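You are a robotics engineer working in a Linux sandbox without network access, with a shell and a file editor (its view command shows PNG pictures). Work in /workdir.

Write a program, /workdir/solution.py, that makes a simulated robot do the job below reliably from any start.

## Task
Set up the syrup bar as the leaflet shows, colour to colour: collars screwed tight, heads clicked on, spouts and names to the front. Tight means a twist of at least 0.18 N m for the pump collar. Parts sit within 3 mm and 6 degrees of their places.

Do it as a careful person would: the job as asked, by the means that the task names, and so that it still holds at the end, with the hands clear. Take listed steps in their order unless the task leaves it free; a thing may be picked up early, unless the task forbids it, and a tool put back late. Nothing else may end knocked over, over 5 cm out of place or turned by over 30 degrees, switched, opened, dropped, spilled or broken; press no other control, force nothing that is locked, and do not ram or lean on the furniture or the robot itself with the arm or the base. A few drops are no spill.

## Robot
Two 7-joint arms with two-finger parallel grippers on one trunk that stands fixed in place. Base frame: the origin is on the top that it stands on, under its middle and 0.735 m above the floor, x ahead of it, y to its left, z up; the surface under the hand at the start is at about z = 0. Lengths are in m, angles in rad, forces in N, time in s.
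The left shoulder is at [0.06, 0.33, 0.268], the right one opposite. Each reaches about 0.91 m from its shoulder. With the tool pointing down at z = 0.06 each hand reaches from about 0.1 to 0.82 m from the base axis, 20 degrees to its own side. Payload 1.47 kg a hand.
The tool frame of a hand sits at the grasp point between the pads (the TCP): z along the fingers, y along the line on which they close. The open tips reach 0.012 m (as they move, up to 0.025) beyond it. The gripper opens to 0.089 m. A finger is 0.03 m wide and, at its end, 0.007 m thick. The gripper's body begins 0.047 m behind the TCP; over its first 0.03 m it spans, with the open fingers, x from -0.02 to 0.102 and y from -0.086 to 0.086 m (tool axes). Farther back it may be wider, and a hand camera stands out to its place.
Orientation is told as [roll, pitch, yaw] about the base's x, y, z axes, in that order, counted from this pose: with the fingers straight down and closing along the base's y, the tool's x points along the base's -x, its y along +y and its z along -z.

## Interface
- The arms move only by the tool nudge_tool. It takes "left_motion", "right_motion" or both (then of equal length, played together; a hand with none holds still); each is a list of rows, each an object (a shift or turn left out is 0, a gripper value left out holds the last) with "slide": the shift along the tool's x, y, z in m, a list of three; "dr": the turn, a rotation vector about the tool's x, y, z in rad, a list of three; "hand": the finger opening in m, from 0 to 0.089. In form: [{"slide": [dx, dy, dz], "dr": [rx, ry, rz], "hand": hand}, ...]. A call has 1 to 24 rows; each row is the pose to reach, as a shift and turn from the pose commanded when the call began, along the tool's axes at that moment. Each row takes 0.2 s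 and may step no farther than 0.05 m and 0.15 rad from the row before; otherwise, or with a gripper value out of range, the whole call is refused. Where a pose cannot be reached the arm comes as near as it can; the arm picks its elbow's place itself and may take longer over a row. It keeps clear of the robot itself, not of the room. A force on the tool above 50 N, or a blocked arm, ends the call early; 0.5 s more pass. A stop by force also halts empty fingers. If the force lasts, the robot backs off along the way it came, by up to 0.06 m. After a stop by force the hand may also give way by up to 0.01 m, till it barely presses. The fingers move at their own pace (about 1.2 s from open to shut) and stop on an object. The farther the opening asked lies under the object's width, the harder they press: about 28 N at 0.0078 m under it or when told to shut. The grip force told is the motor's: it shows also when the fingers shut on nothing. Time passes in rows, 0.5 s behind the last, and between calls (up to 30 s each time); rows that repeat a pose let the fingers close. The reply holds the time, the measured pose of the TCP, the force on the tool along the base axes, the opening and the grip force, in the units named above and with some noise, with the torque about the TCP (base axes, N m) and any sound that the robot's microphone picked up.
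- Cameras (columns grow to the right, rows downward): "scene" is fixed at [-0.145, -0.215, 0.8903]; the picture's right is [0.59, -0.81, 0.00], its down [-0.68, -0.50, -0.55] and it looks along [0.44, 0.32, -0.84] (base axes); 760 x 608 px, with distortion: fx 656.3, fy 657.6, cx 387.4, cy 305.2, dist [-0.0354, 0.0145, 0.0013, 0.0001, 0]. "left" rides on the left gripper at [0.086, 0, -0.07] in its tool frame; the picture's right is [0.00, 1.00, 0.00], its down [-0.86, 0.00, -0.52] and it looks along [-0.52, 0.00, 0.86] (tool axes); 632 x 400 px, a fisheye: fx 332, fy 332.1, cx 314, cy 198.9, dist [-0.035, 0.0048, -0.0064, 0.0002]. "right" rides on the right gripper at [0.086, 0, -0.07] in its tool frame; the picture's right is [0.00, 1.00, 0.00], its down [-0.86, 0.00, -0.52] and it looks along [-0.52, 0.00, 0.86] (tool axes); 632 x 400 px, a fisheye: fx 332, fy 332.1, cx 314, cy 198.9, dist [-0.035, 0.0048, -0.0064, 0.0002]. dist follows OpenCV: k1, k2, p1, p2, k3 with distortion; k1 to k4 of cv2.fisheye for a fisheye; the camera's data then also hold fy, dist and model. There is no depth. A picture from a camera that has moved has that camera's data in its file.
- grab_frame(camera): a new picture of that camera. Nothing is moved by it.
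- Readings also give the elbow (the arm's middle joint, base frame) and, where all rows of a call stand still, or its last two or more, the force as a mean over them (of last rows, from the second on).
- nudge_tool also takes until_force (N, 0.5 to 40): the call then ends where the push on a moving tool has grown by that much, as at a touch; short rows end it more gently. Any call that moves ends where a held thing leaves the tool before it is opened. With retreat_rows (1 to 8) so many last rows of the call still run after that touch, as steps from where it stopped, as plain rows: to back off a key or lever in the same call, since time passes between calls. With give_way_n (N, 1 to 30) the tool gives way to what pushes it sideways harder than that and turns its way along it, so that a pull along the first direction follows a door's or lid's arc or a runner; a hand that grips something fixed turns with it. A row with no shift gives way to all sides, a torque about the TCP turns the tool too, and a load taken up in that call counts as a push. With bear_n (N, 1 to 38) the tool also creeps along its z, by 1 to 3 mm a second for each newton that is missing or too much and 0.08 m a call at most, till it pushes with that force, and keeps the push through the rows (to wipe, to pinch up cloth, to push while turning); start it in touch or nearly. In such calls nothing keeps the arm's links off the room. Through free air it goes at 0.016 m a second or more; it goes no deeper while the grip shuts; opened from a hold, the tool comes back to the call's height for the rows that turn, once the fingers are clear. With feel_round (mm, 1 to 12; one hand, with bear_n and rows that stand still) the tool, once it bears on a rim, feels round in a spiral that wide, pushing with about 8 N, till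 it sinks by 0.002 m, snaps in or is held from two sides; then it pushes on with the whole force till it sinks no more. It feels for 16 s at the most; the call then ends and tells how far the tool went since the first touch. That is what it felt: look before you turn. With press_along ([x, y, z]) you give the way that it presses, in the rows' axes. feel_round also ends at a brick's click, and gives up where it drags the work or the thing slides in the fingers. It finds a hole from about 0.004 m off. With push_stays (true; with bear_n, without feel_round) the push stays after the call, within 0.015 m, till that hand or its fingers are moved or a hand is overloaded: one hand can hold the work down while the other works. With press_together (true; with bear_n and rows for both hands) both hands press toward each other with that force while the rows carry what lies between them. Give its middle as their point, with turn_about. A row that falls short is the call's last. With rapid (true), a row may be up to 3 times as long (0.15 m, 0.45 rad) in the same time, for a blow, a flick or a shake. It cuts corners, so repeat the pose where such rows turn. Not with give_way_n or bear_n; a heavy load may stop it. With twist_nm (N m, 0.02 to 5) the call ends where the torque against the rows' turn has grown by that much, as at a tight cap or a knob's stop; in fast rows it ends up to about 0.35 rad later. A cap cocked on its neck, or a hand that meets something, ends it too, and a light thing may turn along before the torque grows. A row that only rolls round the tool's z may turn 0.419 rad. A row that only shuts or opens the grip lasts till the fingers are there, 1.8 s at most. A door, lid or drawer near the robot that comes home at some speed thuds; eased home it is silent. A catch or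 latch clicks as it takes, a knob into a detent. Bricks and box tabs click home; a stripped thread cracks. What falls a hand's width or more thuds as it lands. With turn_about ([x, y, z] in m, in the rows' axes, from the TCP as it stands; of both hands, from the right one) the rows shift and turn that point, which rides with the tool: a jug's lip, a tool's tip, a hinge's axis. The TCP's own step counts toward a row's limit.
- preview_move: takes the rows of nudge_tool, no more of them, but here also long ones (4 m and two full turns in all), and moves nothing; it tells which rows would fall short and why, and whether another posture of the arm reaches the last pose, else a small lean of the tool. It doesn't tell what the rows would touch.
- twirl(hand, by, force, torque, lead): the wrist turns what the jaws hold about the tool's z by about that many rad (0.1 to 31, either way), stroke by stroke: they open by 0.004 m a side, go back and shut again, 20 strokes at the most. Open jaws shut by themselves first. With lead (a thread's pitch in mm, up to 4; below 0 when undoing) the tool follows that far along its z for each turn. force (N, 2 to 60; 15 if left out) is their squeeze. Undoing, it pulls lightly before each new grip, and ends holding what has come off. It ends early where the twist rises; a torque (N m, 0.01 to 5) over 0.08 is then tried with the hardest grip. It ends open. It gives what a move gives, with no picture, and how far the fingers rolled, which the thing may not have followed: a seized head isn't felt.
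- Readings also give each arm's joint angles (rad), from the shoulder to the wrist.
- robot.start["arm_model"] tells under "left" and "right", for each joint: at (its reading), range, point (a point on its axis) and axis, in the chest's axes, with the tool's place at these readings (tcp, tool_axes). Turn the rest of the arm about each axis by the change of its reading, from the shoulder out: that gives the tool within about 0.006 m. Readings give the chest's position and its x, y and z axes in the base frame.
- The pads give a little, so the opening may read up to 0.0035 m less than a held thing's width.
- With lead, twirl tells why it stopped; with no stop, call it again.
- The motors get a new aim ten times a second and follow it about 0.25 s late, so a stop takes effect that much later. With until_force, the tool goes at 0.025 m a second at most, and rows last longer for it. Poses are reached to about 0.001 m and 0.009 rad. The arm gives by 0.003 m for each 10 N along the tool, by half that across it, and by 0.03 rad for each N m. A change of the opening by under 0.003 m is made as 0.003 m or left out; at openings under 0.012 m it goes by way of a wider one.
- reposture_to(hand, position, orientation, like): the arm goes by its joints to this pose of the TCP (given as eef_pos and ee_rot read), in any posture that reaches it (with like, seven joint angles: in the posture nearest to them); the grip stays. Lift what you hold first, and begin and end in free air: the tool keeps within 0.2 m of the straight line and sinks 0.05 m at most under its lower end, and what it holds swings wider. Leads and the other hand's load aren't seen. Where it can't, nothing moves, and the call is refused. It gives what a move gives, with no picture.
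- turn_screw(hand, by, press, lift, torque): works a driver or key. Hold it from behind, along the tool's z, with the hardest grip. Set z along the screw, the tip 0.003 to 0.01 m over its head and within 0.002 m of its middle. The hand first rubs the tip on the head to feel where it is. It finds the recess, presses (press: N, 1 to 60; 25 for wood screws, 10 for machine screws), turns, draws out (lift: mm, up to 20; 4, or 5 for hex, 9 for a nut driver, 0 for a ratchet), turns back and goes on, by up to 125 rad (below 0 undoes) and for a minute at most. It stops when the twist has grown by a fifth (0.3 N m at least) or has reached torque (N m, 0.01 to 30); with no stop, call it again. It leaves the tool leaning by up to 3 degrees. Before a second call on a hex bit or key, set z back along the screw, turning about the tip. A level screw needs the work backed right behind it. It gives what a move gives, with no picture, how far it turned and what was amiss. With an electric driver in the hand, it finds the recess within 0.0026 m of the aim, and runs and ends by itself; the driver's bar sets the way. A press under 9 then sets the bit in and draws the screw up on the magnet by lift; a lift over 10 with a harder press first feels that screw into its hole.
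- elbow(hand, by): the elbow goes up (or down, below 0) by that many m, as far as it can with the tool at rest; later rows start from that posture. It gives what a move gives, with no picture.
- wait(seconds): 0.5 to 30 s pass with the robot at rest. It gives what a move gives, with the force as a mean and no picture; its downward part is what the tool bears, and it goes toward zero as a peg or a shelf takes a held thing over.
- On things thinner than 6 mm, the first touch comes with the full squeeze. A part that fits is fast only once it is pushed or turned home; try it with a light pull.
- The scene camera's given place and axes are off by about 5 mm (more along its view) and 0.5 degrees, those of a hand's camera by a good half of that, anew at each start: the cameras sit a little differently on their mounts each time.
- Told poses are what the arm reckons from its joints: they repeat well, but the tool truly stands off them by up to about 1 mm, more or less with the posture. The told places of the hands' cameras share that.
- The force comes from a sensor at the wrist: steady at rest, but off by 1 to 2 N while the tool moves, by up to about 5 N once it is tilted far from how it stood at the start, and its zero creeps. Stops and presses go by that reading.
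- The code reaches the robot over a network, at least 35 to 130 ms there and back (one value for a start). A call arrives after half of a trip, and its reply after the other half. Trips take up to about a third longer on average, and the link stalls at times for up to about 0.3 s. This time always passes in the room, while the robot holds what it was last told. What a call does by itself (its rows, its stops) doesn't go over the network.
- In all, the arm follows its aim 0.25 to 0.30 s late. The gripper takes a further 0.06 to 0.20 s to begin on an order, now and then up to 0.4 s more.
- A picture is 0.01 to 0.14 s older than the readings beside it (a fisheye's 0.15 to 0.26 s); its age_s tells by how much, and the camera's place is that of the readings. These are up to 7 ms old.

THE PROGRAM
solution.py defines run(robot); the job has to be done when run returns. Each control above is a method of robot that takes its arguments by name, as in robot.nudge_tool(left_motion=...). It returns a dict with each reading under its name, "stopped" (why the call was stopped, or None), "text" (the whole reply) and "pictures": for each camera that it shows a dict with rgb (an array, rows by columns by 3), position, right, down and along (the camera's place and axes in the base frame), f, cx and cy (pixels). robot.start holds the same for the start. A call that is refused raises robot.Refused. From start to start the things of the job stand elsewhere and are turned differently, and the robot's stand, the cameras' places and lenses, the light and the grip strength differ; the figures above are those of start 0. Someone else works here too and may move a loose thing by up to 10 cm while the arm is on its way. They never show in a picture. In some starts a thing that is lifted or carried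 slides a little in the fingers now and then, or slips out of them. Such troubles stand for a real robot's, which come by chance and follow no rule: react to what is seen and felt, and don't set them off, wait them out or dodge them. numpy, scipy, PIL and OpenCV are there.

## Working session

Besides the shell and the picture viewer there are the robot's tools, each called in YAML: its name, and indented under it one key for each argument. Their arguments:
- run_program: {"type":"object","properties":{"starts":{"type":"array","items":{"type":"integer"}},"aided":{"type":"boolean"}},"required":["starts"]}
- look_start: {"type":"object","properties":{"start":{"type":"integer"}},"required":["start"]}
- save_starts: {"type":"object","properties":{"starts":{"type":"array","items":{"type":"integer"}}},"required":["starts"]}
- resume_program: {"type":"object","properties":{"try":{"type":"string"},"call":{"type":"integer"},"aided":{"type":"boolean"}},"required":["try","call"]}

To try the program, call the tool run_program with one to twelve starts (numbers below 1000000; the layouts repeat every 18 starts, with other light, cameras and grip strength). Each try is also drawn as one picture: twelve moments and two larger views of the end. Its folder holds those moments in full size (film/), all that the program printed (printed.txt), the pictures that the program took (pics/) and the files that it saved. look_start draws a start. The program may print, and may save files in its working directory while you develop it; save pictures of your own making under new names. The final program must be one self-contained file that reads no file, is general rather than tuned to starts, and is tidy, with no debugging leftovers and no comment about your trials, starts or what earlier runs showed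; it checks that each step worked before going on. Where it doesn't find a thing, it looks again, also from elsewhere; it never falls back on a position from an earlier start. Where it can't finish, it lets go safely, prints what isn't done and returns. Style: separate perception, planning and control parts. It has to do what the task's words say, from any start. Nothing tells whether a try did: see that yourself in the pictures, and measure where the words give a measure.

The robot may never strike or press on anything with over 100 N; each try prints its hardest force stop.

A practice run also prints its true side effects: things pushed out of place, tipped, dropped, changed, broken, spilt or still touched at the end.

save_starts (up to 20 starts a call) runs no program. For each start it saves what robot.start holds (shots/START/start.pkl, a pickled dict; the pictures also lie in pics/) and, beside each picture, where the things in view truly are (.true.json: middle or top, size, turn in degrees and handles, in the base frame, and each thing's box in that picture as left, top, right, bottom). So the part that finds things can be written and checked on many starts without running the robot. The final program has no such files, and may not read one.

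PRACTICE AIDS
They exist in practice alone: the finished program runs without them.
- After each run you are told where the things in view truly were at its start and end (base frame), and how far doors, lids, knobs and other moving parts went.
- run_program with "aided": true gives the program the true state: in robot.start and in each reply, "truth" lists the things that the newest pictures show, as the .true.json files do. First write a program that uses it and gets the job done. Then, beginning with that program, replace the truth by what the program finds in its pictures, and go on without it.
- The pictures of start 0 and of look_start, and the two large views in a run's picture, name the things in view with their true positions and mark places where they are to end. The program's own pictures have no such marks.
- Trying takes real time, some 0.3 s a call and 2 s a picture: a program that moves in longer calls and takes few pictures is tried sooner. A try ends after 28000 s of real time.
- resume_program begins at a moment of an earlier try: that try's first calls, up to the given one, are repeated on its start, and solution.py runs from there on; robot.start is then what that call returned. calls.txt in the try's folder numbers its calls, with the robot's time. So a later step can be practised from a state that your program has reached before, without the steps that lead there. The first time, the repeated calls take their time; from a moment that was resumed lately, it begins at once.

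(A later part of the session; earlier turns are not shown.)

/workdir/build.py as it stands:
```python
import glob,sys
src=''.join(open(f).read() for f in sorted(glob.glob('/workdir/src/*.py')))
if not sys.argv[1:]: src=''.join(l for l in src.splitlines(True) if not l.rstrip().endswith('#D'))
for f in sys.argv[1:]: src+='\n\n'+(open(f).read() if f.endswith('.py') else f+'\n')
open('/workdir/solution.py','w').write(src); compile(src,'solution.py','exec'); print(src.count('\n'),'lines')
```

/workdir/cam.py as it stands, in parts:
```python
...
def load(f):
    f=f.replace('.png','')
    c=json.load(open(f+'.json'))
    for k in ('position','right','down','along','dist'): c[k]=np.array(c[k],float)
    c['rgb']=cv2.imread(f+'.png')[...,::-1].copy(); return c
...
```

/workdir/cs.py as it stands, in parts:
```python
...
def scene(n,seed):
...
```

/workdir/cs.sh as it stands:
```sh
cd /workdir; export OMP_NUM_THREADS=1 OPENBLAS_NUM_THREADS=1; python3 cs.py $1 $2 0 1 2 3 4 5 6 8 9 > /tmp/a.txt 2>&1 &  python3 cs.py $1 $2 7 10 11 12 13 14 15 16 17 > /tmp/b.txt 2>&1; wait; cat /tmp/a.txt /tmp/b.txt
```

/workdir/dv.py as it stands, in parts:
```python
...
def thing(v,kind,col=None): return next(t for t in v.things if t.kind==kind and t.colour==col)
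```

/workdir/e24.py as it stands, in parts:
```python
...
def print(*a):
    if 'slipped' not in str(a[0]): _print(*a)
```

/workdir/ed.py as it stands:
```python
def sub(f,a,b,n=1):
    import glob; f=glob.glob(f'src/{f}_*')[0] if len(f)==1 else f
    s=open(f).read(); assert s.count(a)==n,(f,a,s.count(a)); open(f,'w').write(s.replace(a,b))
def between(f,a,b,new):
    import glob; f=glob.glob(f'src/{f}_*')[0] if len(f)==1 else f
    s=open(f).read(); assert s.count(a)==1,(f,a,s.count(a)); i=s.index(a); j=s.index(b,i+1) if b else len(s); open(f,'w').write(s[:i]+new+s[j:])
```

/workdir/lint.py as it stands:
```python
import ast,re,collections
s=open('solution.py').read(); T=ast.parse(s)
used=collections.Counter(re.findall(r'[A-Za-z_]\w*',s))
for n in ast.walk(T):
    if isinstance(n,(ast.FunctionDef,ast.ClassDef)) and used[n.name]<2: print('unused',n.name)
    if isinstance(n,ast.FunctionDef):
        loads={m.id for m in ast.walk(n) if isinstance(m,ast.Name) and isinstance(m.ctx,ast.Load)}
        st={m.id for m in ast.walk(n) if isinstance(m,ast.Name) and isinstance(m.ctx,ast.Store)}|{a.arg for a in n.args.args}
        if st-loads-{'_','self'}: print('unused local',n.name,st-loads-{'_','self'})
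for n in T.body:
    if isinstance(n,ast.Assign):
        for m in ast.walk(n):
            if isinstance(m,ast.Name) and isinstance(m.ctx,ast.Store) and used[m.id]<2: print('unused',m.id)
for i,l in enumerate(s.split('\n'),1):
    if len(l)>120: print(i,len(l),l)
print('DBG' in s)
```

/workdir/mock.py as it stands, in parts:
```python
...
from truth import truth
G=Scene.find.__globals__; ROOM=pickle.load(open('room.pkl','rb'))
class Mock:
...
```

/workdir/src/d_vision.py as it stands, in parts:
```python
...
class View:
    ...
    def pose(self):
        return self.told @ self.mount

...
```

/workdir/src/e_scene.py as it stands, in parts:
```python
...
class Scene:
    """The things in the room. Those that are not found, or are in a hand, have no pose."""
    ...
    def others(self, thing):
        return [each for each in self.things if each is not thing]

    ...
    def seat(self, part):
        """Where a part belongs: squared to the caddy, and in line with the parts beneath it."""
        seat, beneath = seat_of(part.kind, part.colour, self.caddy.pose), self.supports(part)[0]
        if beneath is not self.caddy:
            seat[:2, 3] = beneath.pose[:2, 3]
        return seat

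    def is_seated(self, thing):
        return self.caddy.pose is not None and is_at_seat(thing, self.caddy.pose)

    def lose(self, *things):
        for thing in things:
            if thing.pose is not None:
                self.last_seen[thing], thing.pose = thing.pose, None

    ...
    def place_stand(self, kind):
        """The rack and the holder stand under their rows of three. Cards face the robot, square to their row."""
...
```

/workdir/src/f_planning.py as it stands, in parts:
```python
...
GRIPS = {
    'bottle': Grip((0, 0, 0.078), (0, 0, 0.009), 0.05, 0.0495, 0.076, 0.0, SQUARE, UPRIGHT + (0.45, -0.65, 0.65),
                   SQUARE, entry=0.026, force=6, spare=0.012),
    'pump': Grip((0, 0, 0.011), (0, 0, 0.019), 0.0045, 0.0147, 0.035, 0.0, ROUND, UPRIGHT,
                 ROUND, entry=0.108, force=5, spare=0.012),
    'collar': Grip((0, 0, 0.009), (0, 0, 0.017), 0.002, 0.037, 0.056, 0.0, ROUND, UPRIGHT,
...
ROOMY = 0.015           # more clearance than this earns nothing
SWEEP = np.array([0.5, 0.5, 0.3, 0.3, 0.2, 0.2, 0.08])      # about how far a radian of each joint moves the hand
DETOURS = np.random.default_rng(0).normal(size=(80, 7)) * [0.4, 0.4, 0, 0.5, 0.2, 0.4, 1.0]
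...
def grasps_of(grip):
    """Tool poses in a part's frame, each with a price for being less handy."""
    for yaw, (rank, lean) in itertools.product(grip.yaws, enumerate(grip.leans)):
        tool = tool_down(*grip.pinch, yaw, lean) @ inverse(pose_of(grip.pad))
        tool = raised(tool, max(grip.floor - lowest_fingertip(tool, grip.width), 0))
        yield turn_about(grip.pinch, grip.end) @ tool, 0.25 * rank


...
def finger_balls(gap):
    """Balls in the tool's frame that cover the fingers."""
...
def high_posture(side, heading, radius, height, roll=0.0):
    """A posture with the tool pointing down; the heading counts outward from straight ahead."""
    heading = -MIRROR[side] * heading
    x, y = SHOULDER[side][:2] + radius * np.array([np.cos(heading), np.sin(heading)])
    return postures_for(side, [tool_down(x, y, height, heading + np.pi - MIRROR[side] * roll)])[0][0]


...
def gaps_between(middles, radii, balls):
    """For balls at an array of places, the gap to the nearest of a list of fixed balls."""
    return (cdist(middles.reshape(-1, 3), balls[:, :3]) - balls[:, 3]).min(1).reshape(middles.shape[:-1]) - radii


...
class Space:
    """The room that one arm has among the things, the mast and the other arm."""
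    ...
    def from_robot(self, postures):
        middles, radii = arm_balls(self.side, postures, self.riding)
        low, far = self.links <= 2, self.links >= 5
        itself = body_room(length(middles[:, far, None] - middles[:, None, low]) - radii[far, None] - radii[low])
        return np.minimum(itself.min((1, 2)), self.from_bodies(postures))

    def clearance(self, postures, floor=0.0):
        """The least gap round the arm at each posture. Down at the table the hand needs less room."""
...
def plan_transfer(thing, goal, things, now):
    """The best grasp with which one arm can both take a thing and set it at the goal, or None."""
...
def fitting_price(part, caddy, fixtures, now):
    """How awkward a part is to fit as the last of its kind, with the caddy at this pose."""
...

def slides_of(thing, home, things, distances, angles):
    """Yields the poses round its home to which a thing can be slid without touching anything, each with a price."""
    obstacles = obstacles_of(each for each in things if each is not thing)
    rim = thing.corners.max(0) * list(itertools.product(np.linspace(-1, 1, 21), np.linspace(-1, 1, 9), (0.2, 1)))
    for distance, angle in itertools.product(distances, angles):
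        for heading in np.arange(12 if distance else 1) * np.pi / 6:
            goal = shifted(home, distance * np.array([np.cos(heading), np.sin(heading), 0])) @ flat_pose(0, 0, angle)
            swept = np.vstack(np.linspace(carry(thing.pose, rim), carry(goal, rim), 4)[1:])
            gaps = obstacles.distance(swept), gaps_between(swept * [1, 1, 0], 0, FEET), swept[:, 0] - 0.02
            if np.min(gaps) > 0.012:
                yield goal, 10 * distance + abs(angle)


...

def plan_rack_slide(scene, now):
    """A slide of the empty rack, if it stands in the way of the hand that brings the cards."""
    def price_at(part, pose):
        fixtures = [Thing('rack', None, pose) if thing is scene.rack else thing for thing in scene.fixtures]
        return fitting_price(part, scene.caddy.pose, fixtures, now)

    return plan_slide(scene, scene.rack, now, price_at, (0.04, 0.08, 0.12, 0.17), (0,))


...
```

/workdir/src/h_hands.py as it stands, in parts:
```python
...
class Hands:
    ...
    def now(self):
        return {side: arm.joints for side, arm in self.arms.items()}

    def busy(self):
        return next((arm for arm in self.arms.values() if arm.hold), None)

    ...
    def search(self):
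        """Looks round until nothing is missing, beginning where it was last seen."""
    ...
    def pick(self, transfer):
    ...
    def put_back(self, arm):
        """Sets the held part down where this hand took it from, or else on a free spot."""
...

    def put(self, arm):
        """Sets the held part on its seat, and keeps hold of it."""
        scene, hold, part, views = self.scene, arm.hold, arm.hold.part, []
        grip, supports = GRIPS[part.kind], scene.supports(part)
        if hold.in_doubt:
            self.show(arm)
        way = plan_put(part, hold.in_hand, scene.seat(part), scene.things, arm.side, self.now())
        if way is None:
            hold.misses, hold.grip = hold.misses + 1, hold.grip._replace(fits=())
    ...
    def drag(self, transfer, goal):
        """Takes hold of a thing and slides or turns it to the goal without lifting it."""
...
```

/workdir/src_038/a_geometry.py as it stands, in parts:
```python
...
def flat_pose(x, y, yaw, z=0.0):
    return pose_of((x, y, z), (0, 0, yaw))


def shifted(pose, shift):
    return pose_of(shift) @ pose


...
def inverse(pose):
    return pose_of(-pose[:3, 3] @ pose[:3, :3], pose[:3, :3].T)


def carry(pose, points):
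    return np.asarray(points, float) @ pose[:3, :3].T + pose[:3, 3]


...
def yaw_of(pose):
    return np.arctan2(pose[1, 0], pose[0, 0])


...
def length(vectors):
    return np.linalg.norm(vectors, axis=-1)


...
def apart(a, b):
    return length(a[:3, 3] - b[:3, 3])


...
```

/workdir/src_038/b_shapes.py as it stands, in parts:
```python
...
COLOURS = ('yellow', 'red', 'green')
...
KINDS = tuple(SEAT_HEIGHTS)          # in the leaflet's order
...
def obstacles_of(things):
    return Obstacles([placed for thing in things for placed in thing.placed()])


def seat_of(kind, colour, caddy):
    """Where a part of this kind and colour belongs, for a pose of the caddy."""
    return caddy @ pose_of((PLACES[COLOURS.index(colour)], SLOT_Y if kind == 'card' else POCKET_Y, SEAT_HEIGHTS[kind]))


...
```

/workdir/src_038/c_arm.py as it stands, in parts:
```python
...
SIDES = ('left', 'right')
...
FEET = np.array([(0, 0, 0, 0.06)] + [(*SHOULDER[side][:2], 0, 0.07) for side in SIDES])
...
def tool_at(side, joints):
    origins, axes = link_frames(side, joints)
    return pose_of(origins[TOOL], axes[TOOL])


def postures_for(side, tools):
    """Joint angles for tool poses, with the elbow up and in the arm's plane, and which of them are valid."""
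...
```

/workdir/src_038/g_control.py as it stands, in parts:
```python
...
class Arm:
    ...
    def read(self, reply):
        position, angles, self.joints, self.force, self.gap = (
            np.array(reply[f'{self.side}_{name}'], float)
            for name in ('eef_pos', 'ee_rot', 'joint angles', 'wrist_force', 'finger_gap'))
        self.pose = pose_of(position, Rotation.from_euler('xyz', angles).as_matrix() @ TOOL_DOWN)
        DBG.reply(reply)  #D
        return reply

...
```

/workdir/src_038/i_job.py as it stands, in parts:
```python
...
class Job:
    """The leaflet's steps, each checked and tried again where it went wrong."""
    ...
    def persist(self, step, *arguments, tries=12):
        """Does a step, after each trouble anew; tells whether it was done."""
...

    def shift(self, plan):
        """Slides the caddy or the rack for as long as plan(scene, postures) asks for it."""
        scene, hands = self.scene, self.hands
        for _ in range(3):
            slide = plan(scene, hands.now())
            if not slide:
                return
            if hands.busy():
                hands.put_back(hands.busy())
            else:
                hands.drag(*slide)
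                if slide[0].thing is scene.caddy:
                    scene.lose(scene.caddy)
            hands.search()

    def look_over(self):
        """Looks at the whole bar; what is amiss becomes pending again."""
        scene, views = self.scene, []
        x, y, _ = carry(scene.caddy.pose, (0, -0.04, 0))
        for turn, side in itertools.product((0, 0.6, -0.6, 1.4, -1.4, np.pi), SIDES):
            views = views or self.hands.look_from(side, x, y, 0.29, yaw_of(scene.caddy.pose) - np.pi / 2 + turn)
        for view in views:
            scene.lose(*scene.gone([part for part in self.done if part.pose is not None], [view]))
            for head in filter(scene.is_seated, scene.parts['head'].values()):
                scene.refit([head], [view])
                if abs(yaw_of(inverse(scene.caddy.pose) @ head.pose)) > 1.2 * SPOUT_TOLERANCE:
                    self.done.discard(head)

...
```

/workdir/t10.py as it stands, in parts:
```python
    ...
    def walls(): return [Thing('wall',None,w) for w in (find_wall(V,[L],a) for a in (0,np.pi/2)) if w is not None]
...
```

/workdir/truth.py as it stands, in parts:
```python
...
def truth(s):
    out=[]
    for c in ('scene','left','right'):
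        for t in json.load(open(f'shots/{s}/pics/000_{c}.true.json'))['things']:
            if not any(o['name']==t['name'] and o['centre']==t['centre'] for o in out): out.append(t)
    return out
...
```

View /workdir/runs/039_start223/film.png

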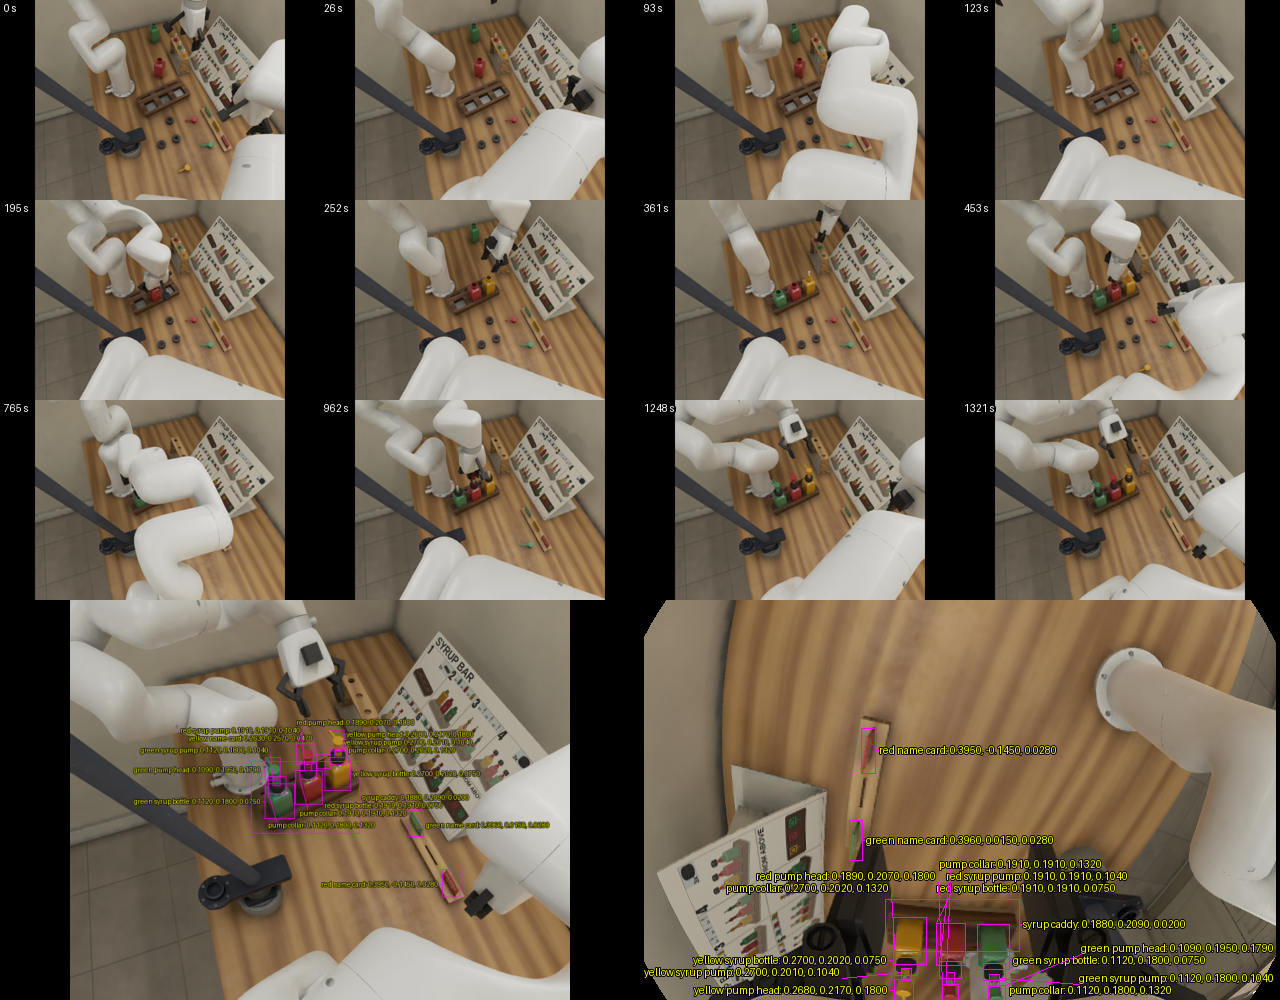

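```bash
cd /workdir && cat dv.py | head -40; grep -n "FEET\|MAST_BALLS" src/c_arm.py; cat > x.py <<'E'
import sys; sys.argv=['cs.py','0','0']
exec(open('cs.py').read())
S=scene(7,0); S.caddy.pose=flat_pose(.1886,.2085,np.radians(-172.1))
t0=time.process_time()
print(plan_transfer(S.caddy,S.caddy.pose,S.things,now) is not None)
g=GRIPS['caddy']; gs=[x for x,_ in grasps_of(g)]
for side in SIDES:
    sp=Space(side,S.others(S.caddy),finger_balls(g.opening))
    for x in gs:
        q,v=postures_for(side,[S.caddy.pose@x]); print(side,v,(sp.clearance(q)*1000).round(),(sp.from_robot(q)*1000).round())
sl=list(slides_of(S.caddy,S.caddy.pose,S.things,(0.044, 0.09, 0.14), (0, -0.45, 0.45, -0.9, 0.9)))
print(len(sl))
for goal,e in sl:
    p=max(fitting_price(c,goal,S.fixtures,now) for c in S.parts['card'].values())
    p2=max(fitting_price(c,goal,[f for f in S.fixtures if f is not S.rack],now) for c in S.parts['card'].values())
    print(goal[:2,3].round(3),round(np.degrees(yaw_of(goal))),round(p,1),round(p2,1),plan_transfer(S.caddy,goal,S.things,now) is not None)
E
python3 x.py
```

```text
from dev import *
import numpy as np, cv2, os
globals().update(lib())
def finger_scene(pic,gap):
    if pic['model']!='fisheye': return []
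    v=View(pic,np.eye(4),[]); c=np.sqrt(1-.5155**2)
    cam=pose_of((.086,0,-.07),np.column_stack([[0,1,0],[-c,0,-.5155],[-.5155,0,c]]))
    T=v.told@inverse(cam); return [(s,T) for s in finger_solids(gap)]
def mk(f,mount=None,gap=.089):
    p=picture(f); v=View(p,np.eye(4) if mount is None else mount,finger_scene(p,gap)); v.name=f.split('/')[-1]; v.raw=p['rgb']; return v
def draw(view,things,scale=3,box=None,reach=3,others=(),fingers=False,gamma=.75):
    im=np.clip(255*(view.raw[...,::-1]/255.)**gamma,0,255).astype(np.uint8); im=cv2.resize(im,None,fx=scale,fy=scale,interpolation=cv2.INTER_CUBIC)
    allp=[]
    for t in things:
        sc=Obstacles(view.robot_solids+[p for o in list(things)+list(others) if o is not t for p in o.placed()])
        o=Outline(t,t.pose,view,sc)
        if not len(o.points): continue
        d,w=o.edges(reach); allp.append(o.pixels)
        for p,n,di,wi in zip(o.pixels,o.normals,d,w):
            a=((p+.5)*scale-.5); cv2.circle(im,tuple((a*8).astype(int)),8,(255,255,0),-1,cv2.LINE_AA,3)
            if wi>.2: b=((p+di*n+.5)*scale-.5); cv2.circle(im,tuple((b*8).astype(int)),8,(255,0,255),-1,cv2.LINE_AA,3)
    if fingers:
        for s,T in view.robot_solids:
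            P,_=Outline.trace(carry(T,s.corners),view.pose[:3,3],.005,8); cv2.polylines(im,[((view.project(P)+.5)*scale).astype(np.int32)],True,(0,255,0),1)
    if box:
        c=np.vstack(allp).mean(0)*scale if allp else (0,0); x=int(np.clip(c[0]-box/2,0,im.shape[1]-box)); y=int(np.clip(c[1]-box/2,0,im.shape[0]-box)); im=im[y:y+box,x:x+box]
    im=im[::-1,::-1].copy() if view.fisheye else im.copy()
    cv2.putText(im,getattr(view,'name',''),(4,14),0,.45,(255,255,255),1); return im
def from_truth(t):
    n=t['name']; col=n.split()[0] if n.split()[0] in COLOURS else None
    kind={'bottle':'bottle','pump':'pump','collar':'collar','head':'head','card':'card','caddy':'caddy'}[n.split()[-1]]
    a=np.radians(t['yaw']); c=np.array(t['centre']); z=t['foot_top_z'][0]+(0.108 if kind=='pump' else 0)
    T=flat_pose(c[0],c[1],a,z)
    if kind=='head': T=T@pose_of((0,.016,0))
    return Thing(kind,col,T)
np.set_printoptions(precision=2,suppress=True,linewidth=200)
def resid(things,views,allt):
    for t in things:
        R=[]
        for v in views:
36:MAST_BALLS = np.array([(0, 0, .025, .052), (.04, 0, .075, .035), (-.05, 0, .075, .035), (-.125, .01, .8, .075)]
38:FEET = np.array([(0, 0, 0, 0.06)] + [(*SHOULDER[side][:2], 0, 0.07) for side in SIDES])
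130:    placed = [(disc(None, 2 * r, -r, r), pose_of(at)) for *at, r in MAST_BALLS]
True
left [False] [-19.] [-19.]
left [False] [12.] [12.]
left [False] [-33.] [-33.]
left [False] [-19.] [-19.]
left [False] [-33.] [-33.]
left [False] [12.] [12.]
right [ True] [21.] [21.]
right [ True] [26.] [26.]
right [ True] [3.] [3.]
right [ True] [9.] [9.]
right [ True] [3.] [3.]
right [ True] [15.] [15.]
12
[0.23 0.21] -172 inf inf True
[0.19 0.16] -172 inf inf True
[0.21 0.17] -172 inf inf True
[0.23 0.19] -172 inf inf True
[0.19 0.16] -146 inf inf True
[0.21 0.17] -146 inf inf True
[0.23 0.19] -146 inf inf True
[0.15 0.19] -121 inf inf True
[0.17 0.17] -121 inf inf True
[0.27 0.16] -172 inf inf True
[0.27 0.16] 162 inf inf True
[0.27 0.16] 136 inf 1.2 True
```

```bash
cd /workdir && cat > e25.py <<'E'
def _work(self):
    self.persist(self.hands.survey, tries=3)
    def plan(scene, now):
        if scene.caddy in scene.homes: return None
        for goal,_ in sorted(slides_of(scene.caddy, scene.caddy.pose, scene.things, (0.09,0.07), (-0.9,0.9,-.7,.7)),key=lambda g:-g[1]):
            t=plan_transfer(scene.caddy, goal, scene.things, now)
            if t: return t,goal
    def step():
        self.hands.search(); self.shift(plan)
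    self.persist(step, tries=3)
Job.work=_work
E
python3 build.py dbg.py e25.py; grep -l "not where it was: caddy" runs/*/printed.txt; ls runs | wc -l; grep -h "not where it was" runs/0{1,2,3}*/printed.txt | sort | uniq -c
```

```text
2494 lines
runs/018_start108/printed.txt
runs/022_start151/printed.txt
runs/028_start193/printed.txt
runs/030_start203/printed.txt
runs/037_start53/printed.txt
runs/038_start221/printed.txt
runs/039_start223/printed.txt
144
      6 Trouble: not where it was: caddy
      1 Trouble: not where it was: green card
      4 Trouble: not where it was: green collar
      3 Trouble: not where it was: green head
      2 Trouble: not where it was: red card
      1 Trouble: not where it was: red pump
      1 Trouble: not where it was: yellow card
     11 Trouble: not where it was: yellow collar
      3 Trouble: not where it was: yellow head
      1 Trying again: not where it was: caddy
      1 Trying again: not where it was: green collar
      5 Trying again: not where it was: red head
      6 Trying again: not where it was: red pump
      1 Trying again: not where it was: yellow collar
      2 Trying again: not where it was: yellow pump
      1 Trying again: not where it was: yellow pump, yellow bottle
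```

run_program:
  starts: [25,21]
  aided: true

```text
start 25: the program ran to its end; ended at 139 s after 72 calls; force stops 0; side effects: none; picture: runs/040_start25/film.png
truly, at the start (base frame, m): syrup caddy middle [0.232, 0.178, 0.02], turned -172.0 degrees; yellow syrup bottle middle [0.068, 0.465, 0.061], turned 132.0 degrees; yellow syrup pump middle [0.403, 0.315, 0.088], turned -94.0 degrees; yellow name card middle [0.395, -0.065, 0.028], turned -91.0 degrees; red syrup bottle middle [0.277, 0.338, 0.061], turned -45.0 degrees; red syrup pump middle [0.412, 0.439, 0.088], turned -94.0 degrees; red name card middle [0.394, -0.145, 0.028], turned -91.0 degrees; green syrup bottle middle [0.349, 0.609, 0.061], turned -79.0 degrees; green syrup pump middle [0.408, 0.377, 0.088], turned -94.0 degrees; green name card middle [0.396, 0.015, 0.028], turned -91.0 degrees; pump collar middle [0.213, 0.052, 0.009], turned -113.0 degrees; yellow pump head middle [0.178, -0.181, 0.012], turned -89.0 degrees; pump collar middle [0.205, -0.044, 0.009], turned -80.0 degrees; red pump head middle [0.307, 0.013, 0.012], turned -107.0 degrees; pump collar middle [0.132, -0.044, 0.009], turned -79.0 degrees; green pump head middle [0.317, -0.125, 0.012], turned -108.0 degrees
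truly, at the end (base frame, m): syrup caddy middle [0.293, 0.179, 0.02], turned 140.0 degrees; yellow syrup bottle middle [0.068, 0.465, 0.061], turned 132.0 degrees; yellow syrup pump middle [0.403, 0.315, 0.088], turned -94.0 degrees; yellow name card middle [0.395, -0.065, 0.028], turned -91.0 degrees; red syrup bottle middle [0.277, 0.338, 0.061], turned -45.0 degrees; red syrup pump middle [0.412, 0.439, 0.088], turned -94.0 degrees; red name card middle [0.394, -0.145, 0.028], turned -91.0 degrees; green syrup bottle middle [0.349, 0.609, 0.061], turned -79.0 degrees; green syrup pump middle [0.408, 0.377, 0.088], turned -94.0 degrees; green name card middle [0.396, 0.015, 0.028], turned -91.0 degrees; pump collar middle [0.213, 0.052, 0.009], turned -113.0 degrees; yellow pump head middle [0.178, -0.181, 0.012], turned -89.0 degrees; pump collar middle [0.205, -0.044, 0.009], turned -80.0 degrees; red pump head middle [0.307, 0.013, 0.012], turned -107.0 degrees; pump collar middle [0.132, -0.044, 0.009], turned -79.0 degrees; green pump head middle [0.317, -0.125, 0.012], turned -108.0 degrees
Not done: yellow bottle, red bottle, green bottle, yellow pump, red pump, green pump, yellow collar, red collar, green collar, yellow head, red head, green head, yellow card, red card, green card
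done 0 pictures 19 cpu 35

start 21: the program ran to its end; ended at 134 s after 65 calls; force stops 0; side effects: none; picture: runs/040_start21/film.png
truly, at the start (base frame, m): syrup caddy middle [0.417, 0.164, 0.02], turned -82.0 degrees; yellow syrup bottle middle [0.196, 0.308, 0.061], turned -9.0 degrees; yellow syrup pump middle [0.401, 0.359, 0.088], turned -110.0 degrees; yellow name card middle [0.423, -0.155, 0.028], turned -96.0 degrees; red syrup bottle middle [0.278, 0.513, 0.061], turned -34.0 degrees; red syrup pump middle [0.444, 0.476, 0.088], turned -110.0 degrees; red name card middle [0.415, -0.234, 0.028], turned -96.0 degrees; green syrup bottle middle [0.211, 0.151, 0.061], turned 81.0 degrees; green syrup pump middle [0.423, 0.418, 0.088], turned -110.0 degrees; green name card middle [0.432, -0.075, 0.028], turned -96.0 degrees; pump collar middle [0.243, 0.016, 0.009], turned -16.0 degrees; yellow pump head middle [0.28, -0.096, 0.012], turned -21.0 degrees; pump collar middle [0.17, -0.027, 0.009], turned 99.0 degrees; red pump head middle [0.331, -0.029, 0.012], turned -108.0 degrees; pump collar middle [0.16, -0.149, 0.009], turned -104.0 degrees; green pump head middle [0.351, -0.103, 0.012], turned -82.0 degrees
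truly, at the end (base frame, m): syrup caddy middle [0.38, 0.231, 0.02], turned -42.0 degrees; yellow syrup bottle middle [0.196, 0.308, 0.061], turned -9.0 degrees; yellow syrup pump middle [0.401, 0.359, 0.088], turned -110.0 degrees; yellow name card middle [0.423, -0.155, 0.028], turned -96.0 degrees; red syrup bottle middle [0.278, 0.513, 0.061], turned -34.0 degrees; red syrup pump middle [0.444, 0.476, 0.088], turned -110.0 degrees; red name card middle [0.415, -0.234, 0.028], turned -96.0 degrees; green syrup bottle middle [0.211, 0.151, 0.061], turned 81.0 degrees; green syrup pump middle [0.423, 0.418, 0.088], turned -110.0 degrees; green name card middle [0.432, -0.075, 0.028], turned -96.0 degrees; pump collar middle [0.243, 0.016, 0.009], turned -16.0 degrees; yellow pump head middle [0.28, -0.096, 0.012], turned -21.0 degrees; pump collar middle [0.17, -0.027, 0.009], turned 99.0 degrees; red pump head middle [0.331, -0.029, 0.012], turned -108.0 degrees; pump collar middle [0.16, -0.149, 0.009], turned -104.0 degrees; green pump head middle [0.351, -0.103, 0.012], turned -82.0 degrees
Not done: yellow bottle, red bottle, green bottle, yellow pump, red pump, green pump, yellow collar, red collar, green collar, yellow head, red head, green head, yellow card, red card, green card
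done 0 pictures 19 cpu 36
```

```bash
cd /workdir && cp -r src src_039 && timeout 570 bash cs.sh 1 3
```

```text
0 1  C0/13 R | l 0.9 pick 50/86/2.2 put 19/19/2.7 |  cpu 26
0 2  C4/0 C9/-26 R | l 0.6 pick 50/86/2.2 put 31/36/2.6 |  cpu 41
1 1  C4/26 | l 0.8 pick 50/80/0.9 put 31/49/2.5 |  cpu 16
1 2  C0/13 | l 0.9 pick 50/94/1.5 put 26/26/2.7 |  cpu 17
2 1  R | l 1.8 pick 50/88/1.0 put 14/14/2.7 |  cpu 17
2 2  C4/-13 R | l 1.4 pick 50/88/1.0 put 19/31/2.7 |  cpu 25
3 1  | r 1.4 pick 49/52/2.6 put 31/41/1.8 |  cpu 7
3 2  | l 1.8 pick 47/73/1.5 put 31/47/2.7 |  cpu 6
4 1  | r 1.8 pick 48/53/2.6 put 17/64/0.9 |  cpu 6
4 2  C4/-13 | r 1.6 pick 48/53/2.6 put 12/12/1.5 |  cpu 25
5 1  C0/-26 | l 2.4 pick 12/99/1.9 put 17/17/2.5 |  cpu 57
5 2  C4/0 R | l 2.4 pick 12/99/1.9 put 23/23/2.6 |  cpu 49
6 1  | r 1.6 pick 48/70/2.4 put 16/16/0.9 |  cpu 6
6 2  | r 1.4 pick 49/49/2.6 put 31/50/1.9 |  cpu 6
8 1  C4/0 | l 0.4 pick 43/73/2.4 put 31/95/1.9 |  cpu 15
8 2  C4/-0 | l 0.4 pick 47/92/2.1 put 15/15/2.3 |  cpu 15
9 1  | l 0.4 pick 50/81/1.3 put 31/62/2.3 |  cpu 6
9 2  | l 0.4 pick 50/81/1.3 put 31/70/2.3 |  cpu 6
7 1  C4/-13 R | l 1.1 pick 49/75/2.4 put 27/27/2.6 |  cpu 25
7 2  C14/-52 R | l 1.1 pick 49/75/2.4 put 24/24/2.6 |  cpu 28
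10 1  C4/-13 R | l 0.9 pick 49/91/2.1 put 29/29/2.6 |  cpu 33
10 2  C0/-13 R | l 0.9 pick 49/91/2.1 put 26/26/2.6 |  cpu 39
11 1  C0/-13 R | l 1.1 pick 51/87/2.2 put 15/15/2.7 |  cpu 19
11 2  C4/-0 R | l 1.0 pick 49/99/1.5 put 11/43/2.5 |  cpu 29
12 1  | l 0.8 pick 48/69/1.5 put 14/14/2.4 |  cpu 7
12 2  C4/-0 | r 1.2 pick 44/44/2.7 put 23/23/1.8 |  cpu 15
13 1  | l 0.5 pick 50/61/1.1 put 31/72/1.8 |  cpu 7
13 2  | l 0.5 pick 50/61/1.1 put 31/58/2.1 |  cpu 7
14 1  C4/0 | l 2.3 pick 49/99/1.8 put 5/91/2.0 |  cpu 29
14 2  C4/0 | l 0.4 pick 50/99/1.8 put 17/90/2.0 |  cpu 23
15 1  | l 1.8 pick 34/95/2.1 put 15/15/2.6 |  cpu 7
15 2  | l 0.5 pick 49/97/2.0 put 31/33/2.6 |  cpu 5
16 1  C4/26 | r 1.2 pick 48/64/2.5 put 31/31/1.8 |  cpu 14
16 2  | r 1.1 pick 42/42/2.7 put 31/56/2.0 |  cpu 7
17 1  C4/-13 | l 3.2 pick 49/99/1.5 put 5/13/2.7 |  cpu 47
17 2  | l 0.9 pick 47/89/2.2 put 15/15/2.6 |  cpu 7
```

```bash
cd /workdir && python3 - <<'E'
from ed import *
F='src/f_planning.py'
between(F,'def slides_of(','def plan_rack_slide(','''def swept_by(thing, goal):
    """Points that cover a thing on its way over the table to the goal."""
    rim = thing.corners.max(0) * list(itertools.product(np.linspace(-1, 1, 21), np.linspace(-1, 1, 9), (0.2, 1)))
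    return np.vstack(np.linspace(carry(thing.pose, rim), carry(goal, rim), 4)[1:])


def slides_of(thing, home, things, distances, angles):
    """Yields the poses round its home to which a thing can be slid without touching anything, each with a price."""
    obstacles = obstacles_of(each for each in things if each is not thing)
    for distance, angle in itertools.product(distances, angles):
        for heading in np.arange(12 if distance else 1) * np.pi / 6:
            goal = shifted(home, distance * np.array([np.cos(heading), np.sin(heading), 0])) @ flat_pose(0, 0, angle)
            swept = swept_by(thing, goal)
            gaps = obstacles.distance(swept), gaps_between(swept * [1, 1, 0], 0, FEET), swept[:, 0] - 0.02
            if np.min(gaps) > SLIDING_ROOM:
                yield goal, 10 * distance + abs(angle)


def plan_aside(part, swept, things, now):
    """The transfer and goal that take a part to a free spot, well clear of the swept points; or None."""
    spots = np.array(list(itertools.product(np.arange(0.2, 0.41, 0.04), np.arange(-0.3, 0.55, 0.04), [0.01])))
    room = np.min([obstacles_of(each for each in things if each is not part).distance(spots),
                   cdist(spots, swept).min(1), gaps_between(spots, 0, FEET) - 0.05], axis=0)
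    prices = length(spots - part.pose[:3, 3]) - 10 * np.minimum(room, 0.08)
    for spot in spots[[k for k in np.argsort(prices)[:20] if room[k] > 0.05]]:
        goal = flat_pose(*spot[:2], yaw_of(part.pose))
        transfer = plan_transfer(part, goal, things, now)
        if transfer:
            return transfer, goal
    return None


def plan_slide(scene, thing, now, price_at, distances, angles, bearable=2.3, movable=()):
    """The next transfer and goal for the slide that makes the cards easiest to fit and hems in no part, or None.

    price_at(part, pose) is how awkward a part is to fit with the slid thing at that pose.
    Parts of the movable kinds are set aside first, where they are in the way.
    """
    waiting = [part for part in scene.loose[1:] if part.pose is not None and not scene.is_seated(part)]

    def card_price(pose):
        return max((price_at(part, pose) for part in waiting if part.kind == 'card'), default=0.0)

    def hemmed_in(pose):
        return [part for part in waiting if apart(part.pose, pose) < 0.25 and np.isinf(price_at(part, pose))]

    def touched(goal):
        swept = swept_by(thing, goal)
        return [part for part in waiting if obstacles_of([part]).distance(swept).min() < SLIDING_ROOM]

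    if thing.pose is None or scene.caddy.pose is None:
        return None
    standing = np.inf if hemmed_in(thing.pose) else card_price(thing.pose)
    if standing < bearable:
        return None
    staying = [each for each in scene.things if each.kind not in movable]
    slides = slides_of(thing, scene.homes.get(thing, thing.pose), staying, distances, angles)
    offers = [(card_price(goal), effort + 2 * len(touched(goal)), goal) for goal, effort in slides]
    better = [(price + effort, goal) for price, effort, goal in offers if price < standing - 0.6]
    for _, goal in sorted(better, key=lambda offer: offer[0])[:24]:
        in_the_way = touched(goal) + hemmed_in(goal)
        transfer = plan_transfer(thing, goal, [each for each in scene.things if each not in in_the_way], now)
        if transfer and all(part.kind in movable for part in in_the_way):
            first = in_the_way and plan_aside(in_the_way[0], swept_by(thing, goal), scene.things, now)
            if first or not in_the_way:
                return first or (transfer, goal)
    return None


def plan_caddy_slide(scene, now):
    """A small slide of the empty caddy if its card slots are hard to reach, or a wider one if that is not enough."""
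    def price_at(part, pose):
        price = fitting_price(part, pose, scene.fixtures, now)
        if part.kind != 'card' or price < 2:
            return price
        without_rack = [thing for thing in scene.fixtures if thing is not scene.rack]
        return min(price, 0.7 + fitting_price(part, pose, without_rack, now))

    plan = functools.partial(plan_slide, scene, scene.caddy, now, price_at)
    return (plan((0, 0.044), (0, -0.23, 0.23, -0.45, 0.45))
            or plan((0.044, 0.09, 0.14), (0, -0.45, 0.45, -0.9, 0.9), 3.3, ('bottle', 'collar', 'head')))


''')
sub(F,"SWEEP = np.array","SLIDING_ROOM = 0.012    # round a thing that is slid over the table\nSWEEP = np.array")
E
cat > cs.py <<'E'
"""caddy slide statistics: cs.py seed0 seed1 layouts... (seed 0 = no teleport)"""
from dv import *
from truth import truth
ROOM=pickle.load(open('room.pkl','rb')); now={h:high_posture(h,0,.3,.4) for h in SIDES}
def scene(n,seed):
    S=Scene(); cols=list(COLOURS)
    for t in map(from_truth,truth(n)): (S.caddy if t.kind=='caddy' else S.parts[t.kind][t.colour or cols.pop()]).pose=t.pose
    S.place_stand('pump'); S.place_stand('card'); S.leaflet.pose=ROOM[n][0]
    for w,p in zip(S.walls.values(),ROOM[n][1:]): w.pose=p
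    if seed:
        rng=np.random.default_rng(seed*100+n); t=S.caddy; ob=obstacles_of(S.others(t)); lo,hi=t.corners.min(0),t.corners.max(0)
        rim=np.array(list(itertools.product(np.linspace(lo[0],hi[0],15),np.linspace(lo[1],hi[1],9),[.003,.012])))
        for _ in range(300):
            a=rng.uniform(0,7); d=rng.uniform(.04,.1); P=shifted(t.pose,(d*np.cos(a),d*np.sin(a),0))@flat_pose(0,0,rng.uniform(-.3,.3)); w=carry(P,rim)
            if ob.distance(w).min()>.005 and gaps_between(w,0,FEET).min()>0 and P[0,3]>.1: t.pose=P; break
    return S
def report(S,*tag):
    t0=time.process_time(); P0=S.caddy.pose; msg=''
    for _ in range(6):
        s=plan_caddy_slide(S,now)
        if not s: break
        t=s[0].thing
        if t is not S.caddy: msg+=f' [{t.kind} {apart(t.pose,s[1])*100:.0f}]'; t.pose=s[1]; continue
        S.homes.setdefault(S.caddy,S.caddy.pose); S.caddy.pose=s[1]; msg+=f' C{apart(P0,s[1])*100:.0f}/{np.degrees(yaw_of(inverse(P0)@s[1])):.0f}'
    worst=max((fitting_price(p,S.caddy.pose,S.fixtures,now),p.kind) for p in S.loose[1:] if p.kind!='card')
    for k in KINDS[:-1]:
        for c in COLOURS: S.parts[k][c].pose=seat_of(k,c,S.caddy.pose)
    for _ in range(3):
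        s=plan_rack_slide(S,now)
        if not s: break
        S.homes.setdefault(S.rack,S.rack.pose); S.rack.pose=s[1]; msg+=' R'
    out=[]
    for c in S.parts['card'].values():
        t=plan_transfer(c,S.seat(c),S.things,now)
        if not t: out.append((99,'NONE')); continue
        sp=Space(t.pick.side,S.others(c),finger_balls(.064)); f=lambda q:f'{sp.clearance(q).min()*1000:.0f}/{min(sp.from_robot(q).min()*1000,99):.0f}/{q[:,3].min():.1f}'
        out.append((t.price,f'{t.pick.side[0]} {t.price:.1f} pick {f(t.pick.postures)} put {f(t.put.postures)}'))
    print(*tag,P0[:2,3].round(2),msg,'|',max(out)[1],'|',f'{worst[1]} {worst[0]:.1f}' if worst[0]>2.5 else '',f'cpu {time.process_time()-t0:.0f}',flush=True)
for n in map(int,sys.argv[3:]):
  for seed in range(int(sys.argv[1]),int(sys.argv[2])): report(scene(n,seed),n,seed)
E
cat > x.py <<'E'
import sys; sys.argv=['cs.py','0','0']
exec(open('cs.py').read())
S=scene(7,0); S.caddy.pose=flat_pose(.1886,.2085,np.radians(-172.1)); report(S)
E
export OMP_NUM_THREADS=1 OPENBLAS_NUM_THREADS=1; python3 x.py &  python3 cs.py 0 1 7; wait; for r in 018_start108 022_start151 028_start193 030_start203 037_start53 038_start221; do echo $r; grep -h -m2 "fit caddy" runs/$r/log.txt | cut -c1-90; grep -h "found caddy" runs/$r/log.txt | cut -c1-90;  grep -A12 "not where it was: caddy" runs/$r/log.txt | grep -m1 "fit caddy" | cut -c1-90; done
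```

```text
[0.19 0.21]  [head 23] C9/-52 R | l 1.2 pick 13/76/2.3 put 17/35/2.5 |  cpu 59
7 0 [0.23 0.18]  C4/-13 C4/-52 R | l 0.8 pick 28/76/2.3 put 17/38/2.5 |  cpu 66
018_start108
  124 p17     fit caddy 0.33/0.49 [270.  172.5   0. ] -9.9 0.0  err [ -6.  -34.5   0. ] tr
  133 p18     fit caddy 0.13/0.36 [270.  172.7   0. ] -10.1 0.0  err [ -6.  -34.3   0. ] t
022_start151
  100 p14     fit caddy 0.74/0.83 [233.1 177.6   0. ] -172.4 0.0  err [ 1.1 -0.4  0. ] tru
  108 p15     fit caddy 0.03/0.69 [233.1 177.5   0. ] -172.3 0.0  err [88.1  3.5  0. ] tru
  132 p17  found caddy [0.44 1.71] [146.4 174.3   0. ] 0  err [1.4 0.3 0. ] true -171.0 0
028_start193
  131 p17     fit caddy 0.59/1.00 [320.   38.4   0. ] 8.9 0.0  err [-0.   0.4  0. ] true 9
  142 p18     fit caddy 0.60/0.87 [319.7  38.6   0. ] 8.9 0.0  err [-0.3  0.6  0. ] true 9
 1656 p183 found caddy [0.06 4.13] [320.   38.7   0. ] 0  err [-0.   0.7  0. ] true 9.0 0
030_start203
037_start53
  102 p14     fit caddy 0.77/0.83 [312.5 189.3   0. ] 172.7 0.0  err [-0.5 -0.7  0. ] true
  111 p15     fit caddy 0.06/0.70 [312.4 189.3   0. ] 172.7 0.0  err [ 65.4 -14.7   0. ] t
  123 p17  found caddy [0.38 1.84] [246.8 203.6  -0. ] 0  err [-0.2 -0.4 -0. ] true 174.0 
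  197 p22  found caddy [0.58 1.91] [277.5 227.    0. ] 0  err [-0.5  0.   0. ] true 149.0 
  155 p18     fit caddy 0.72/0.82 [247.  203.8   0. ] 174.0 0.0  err [-0.  -0.2  0. ] true
038_start221grep: runs/030_start203/log.txt: No such file or directory
grep: runs/030_start203/log.txt: No such file or directory
grep: runs/030_start203/log.txt: No such file or directory
grep: runs/038_start221/log.txt: No such file or directory
grep: runs/038_start221/log.txt: No such file or directory
grep: runs/038_start221/log.txt: No such file or directory
```

```bash
cd /workdir && python3 - <<'E'
from ed import *
sub('h','''    def put(self, arm):''','''    def set_aside(self, transfer, goal):
        arm = self.pick(transfer)
        arm.hold.way_back = transfer.put.postures, tool_at(arm.side, transfer.put.postures[0])
        self.scene.last_seen[transfer.thing] = goal
        self.put_back(arm)

    def put(self, arm):''')
between('i','    def shift(self, plan):','    def look_over(','''    def shift(self, plan):
        """Slides the caddy or the rack, and sets parts aside, for as long as plan(scene, postures) asks for it."""
        scene, hands = self.scene, self.hands
        for _ in range(6):
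            transfer, goal = plan(scene, hands.now()) or (None, None)
            if transfer is None:
                return
            if hands.busy():
                hands.put_back(hands.busy())
            elif transfer.thing.kind in KINDS:
                hands.set_aside(transfer, goal)
            else:
                hands.drag(transfer, goal)
                if transfer.thing is scene.caddy:
                    scene.lose(scene.caddy)
            hands.search()

''')
E
python3 build.py; python3 lint.py
export OMP_NUM_THREADS=1 OPENBLAS_NUM_THREADS=1; (python3 cs.py 3 11 7 5 0 4 > /tmp/a.txt 2>&1 &  python3 cs.py 3 11 17 11 14 2 10 > /tmp/b.txt 2>&1; wait; cat /tmp/a.txt /tmp/b.txt)
```

```text
2402 lines
unused __str__
False
Still running in the background as job /tmp/bash_jobs.1000/c8126c23be2a (pid 11214).
```

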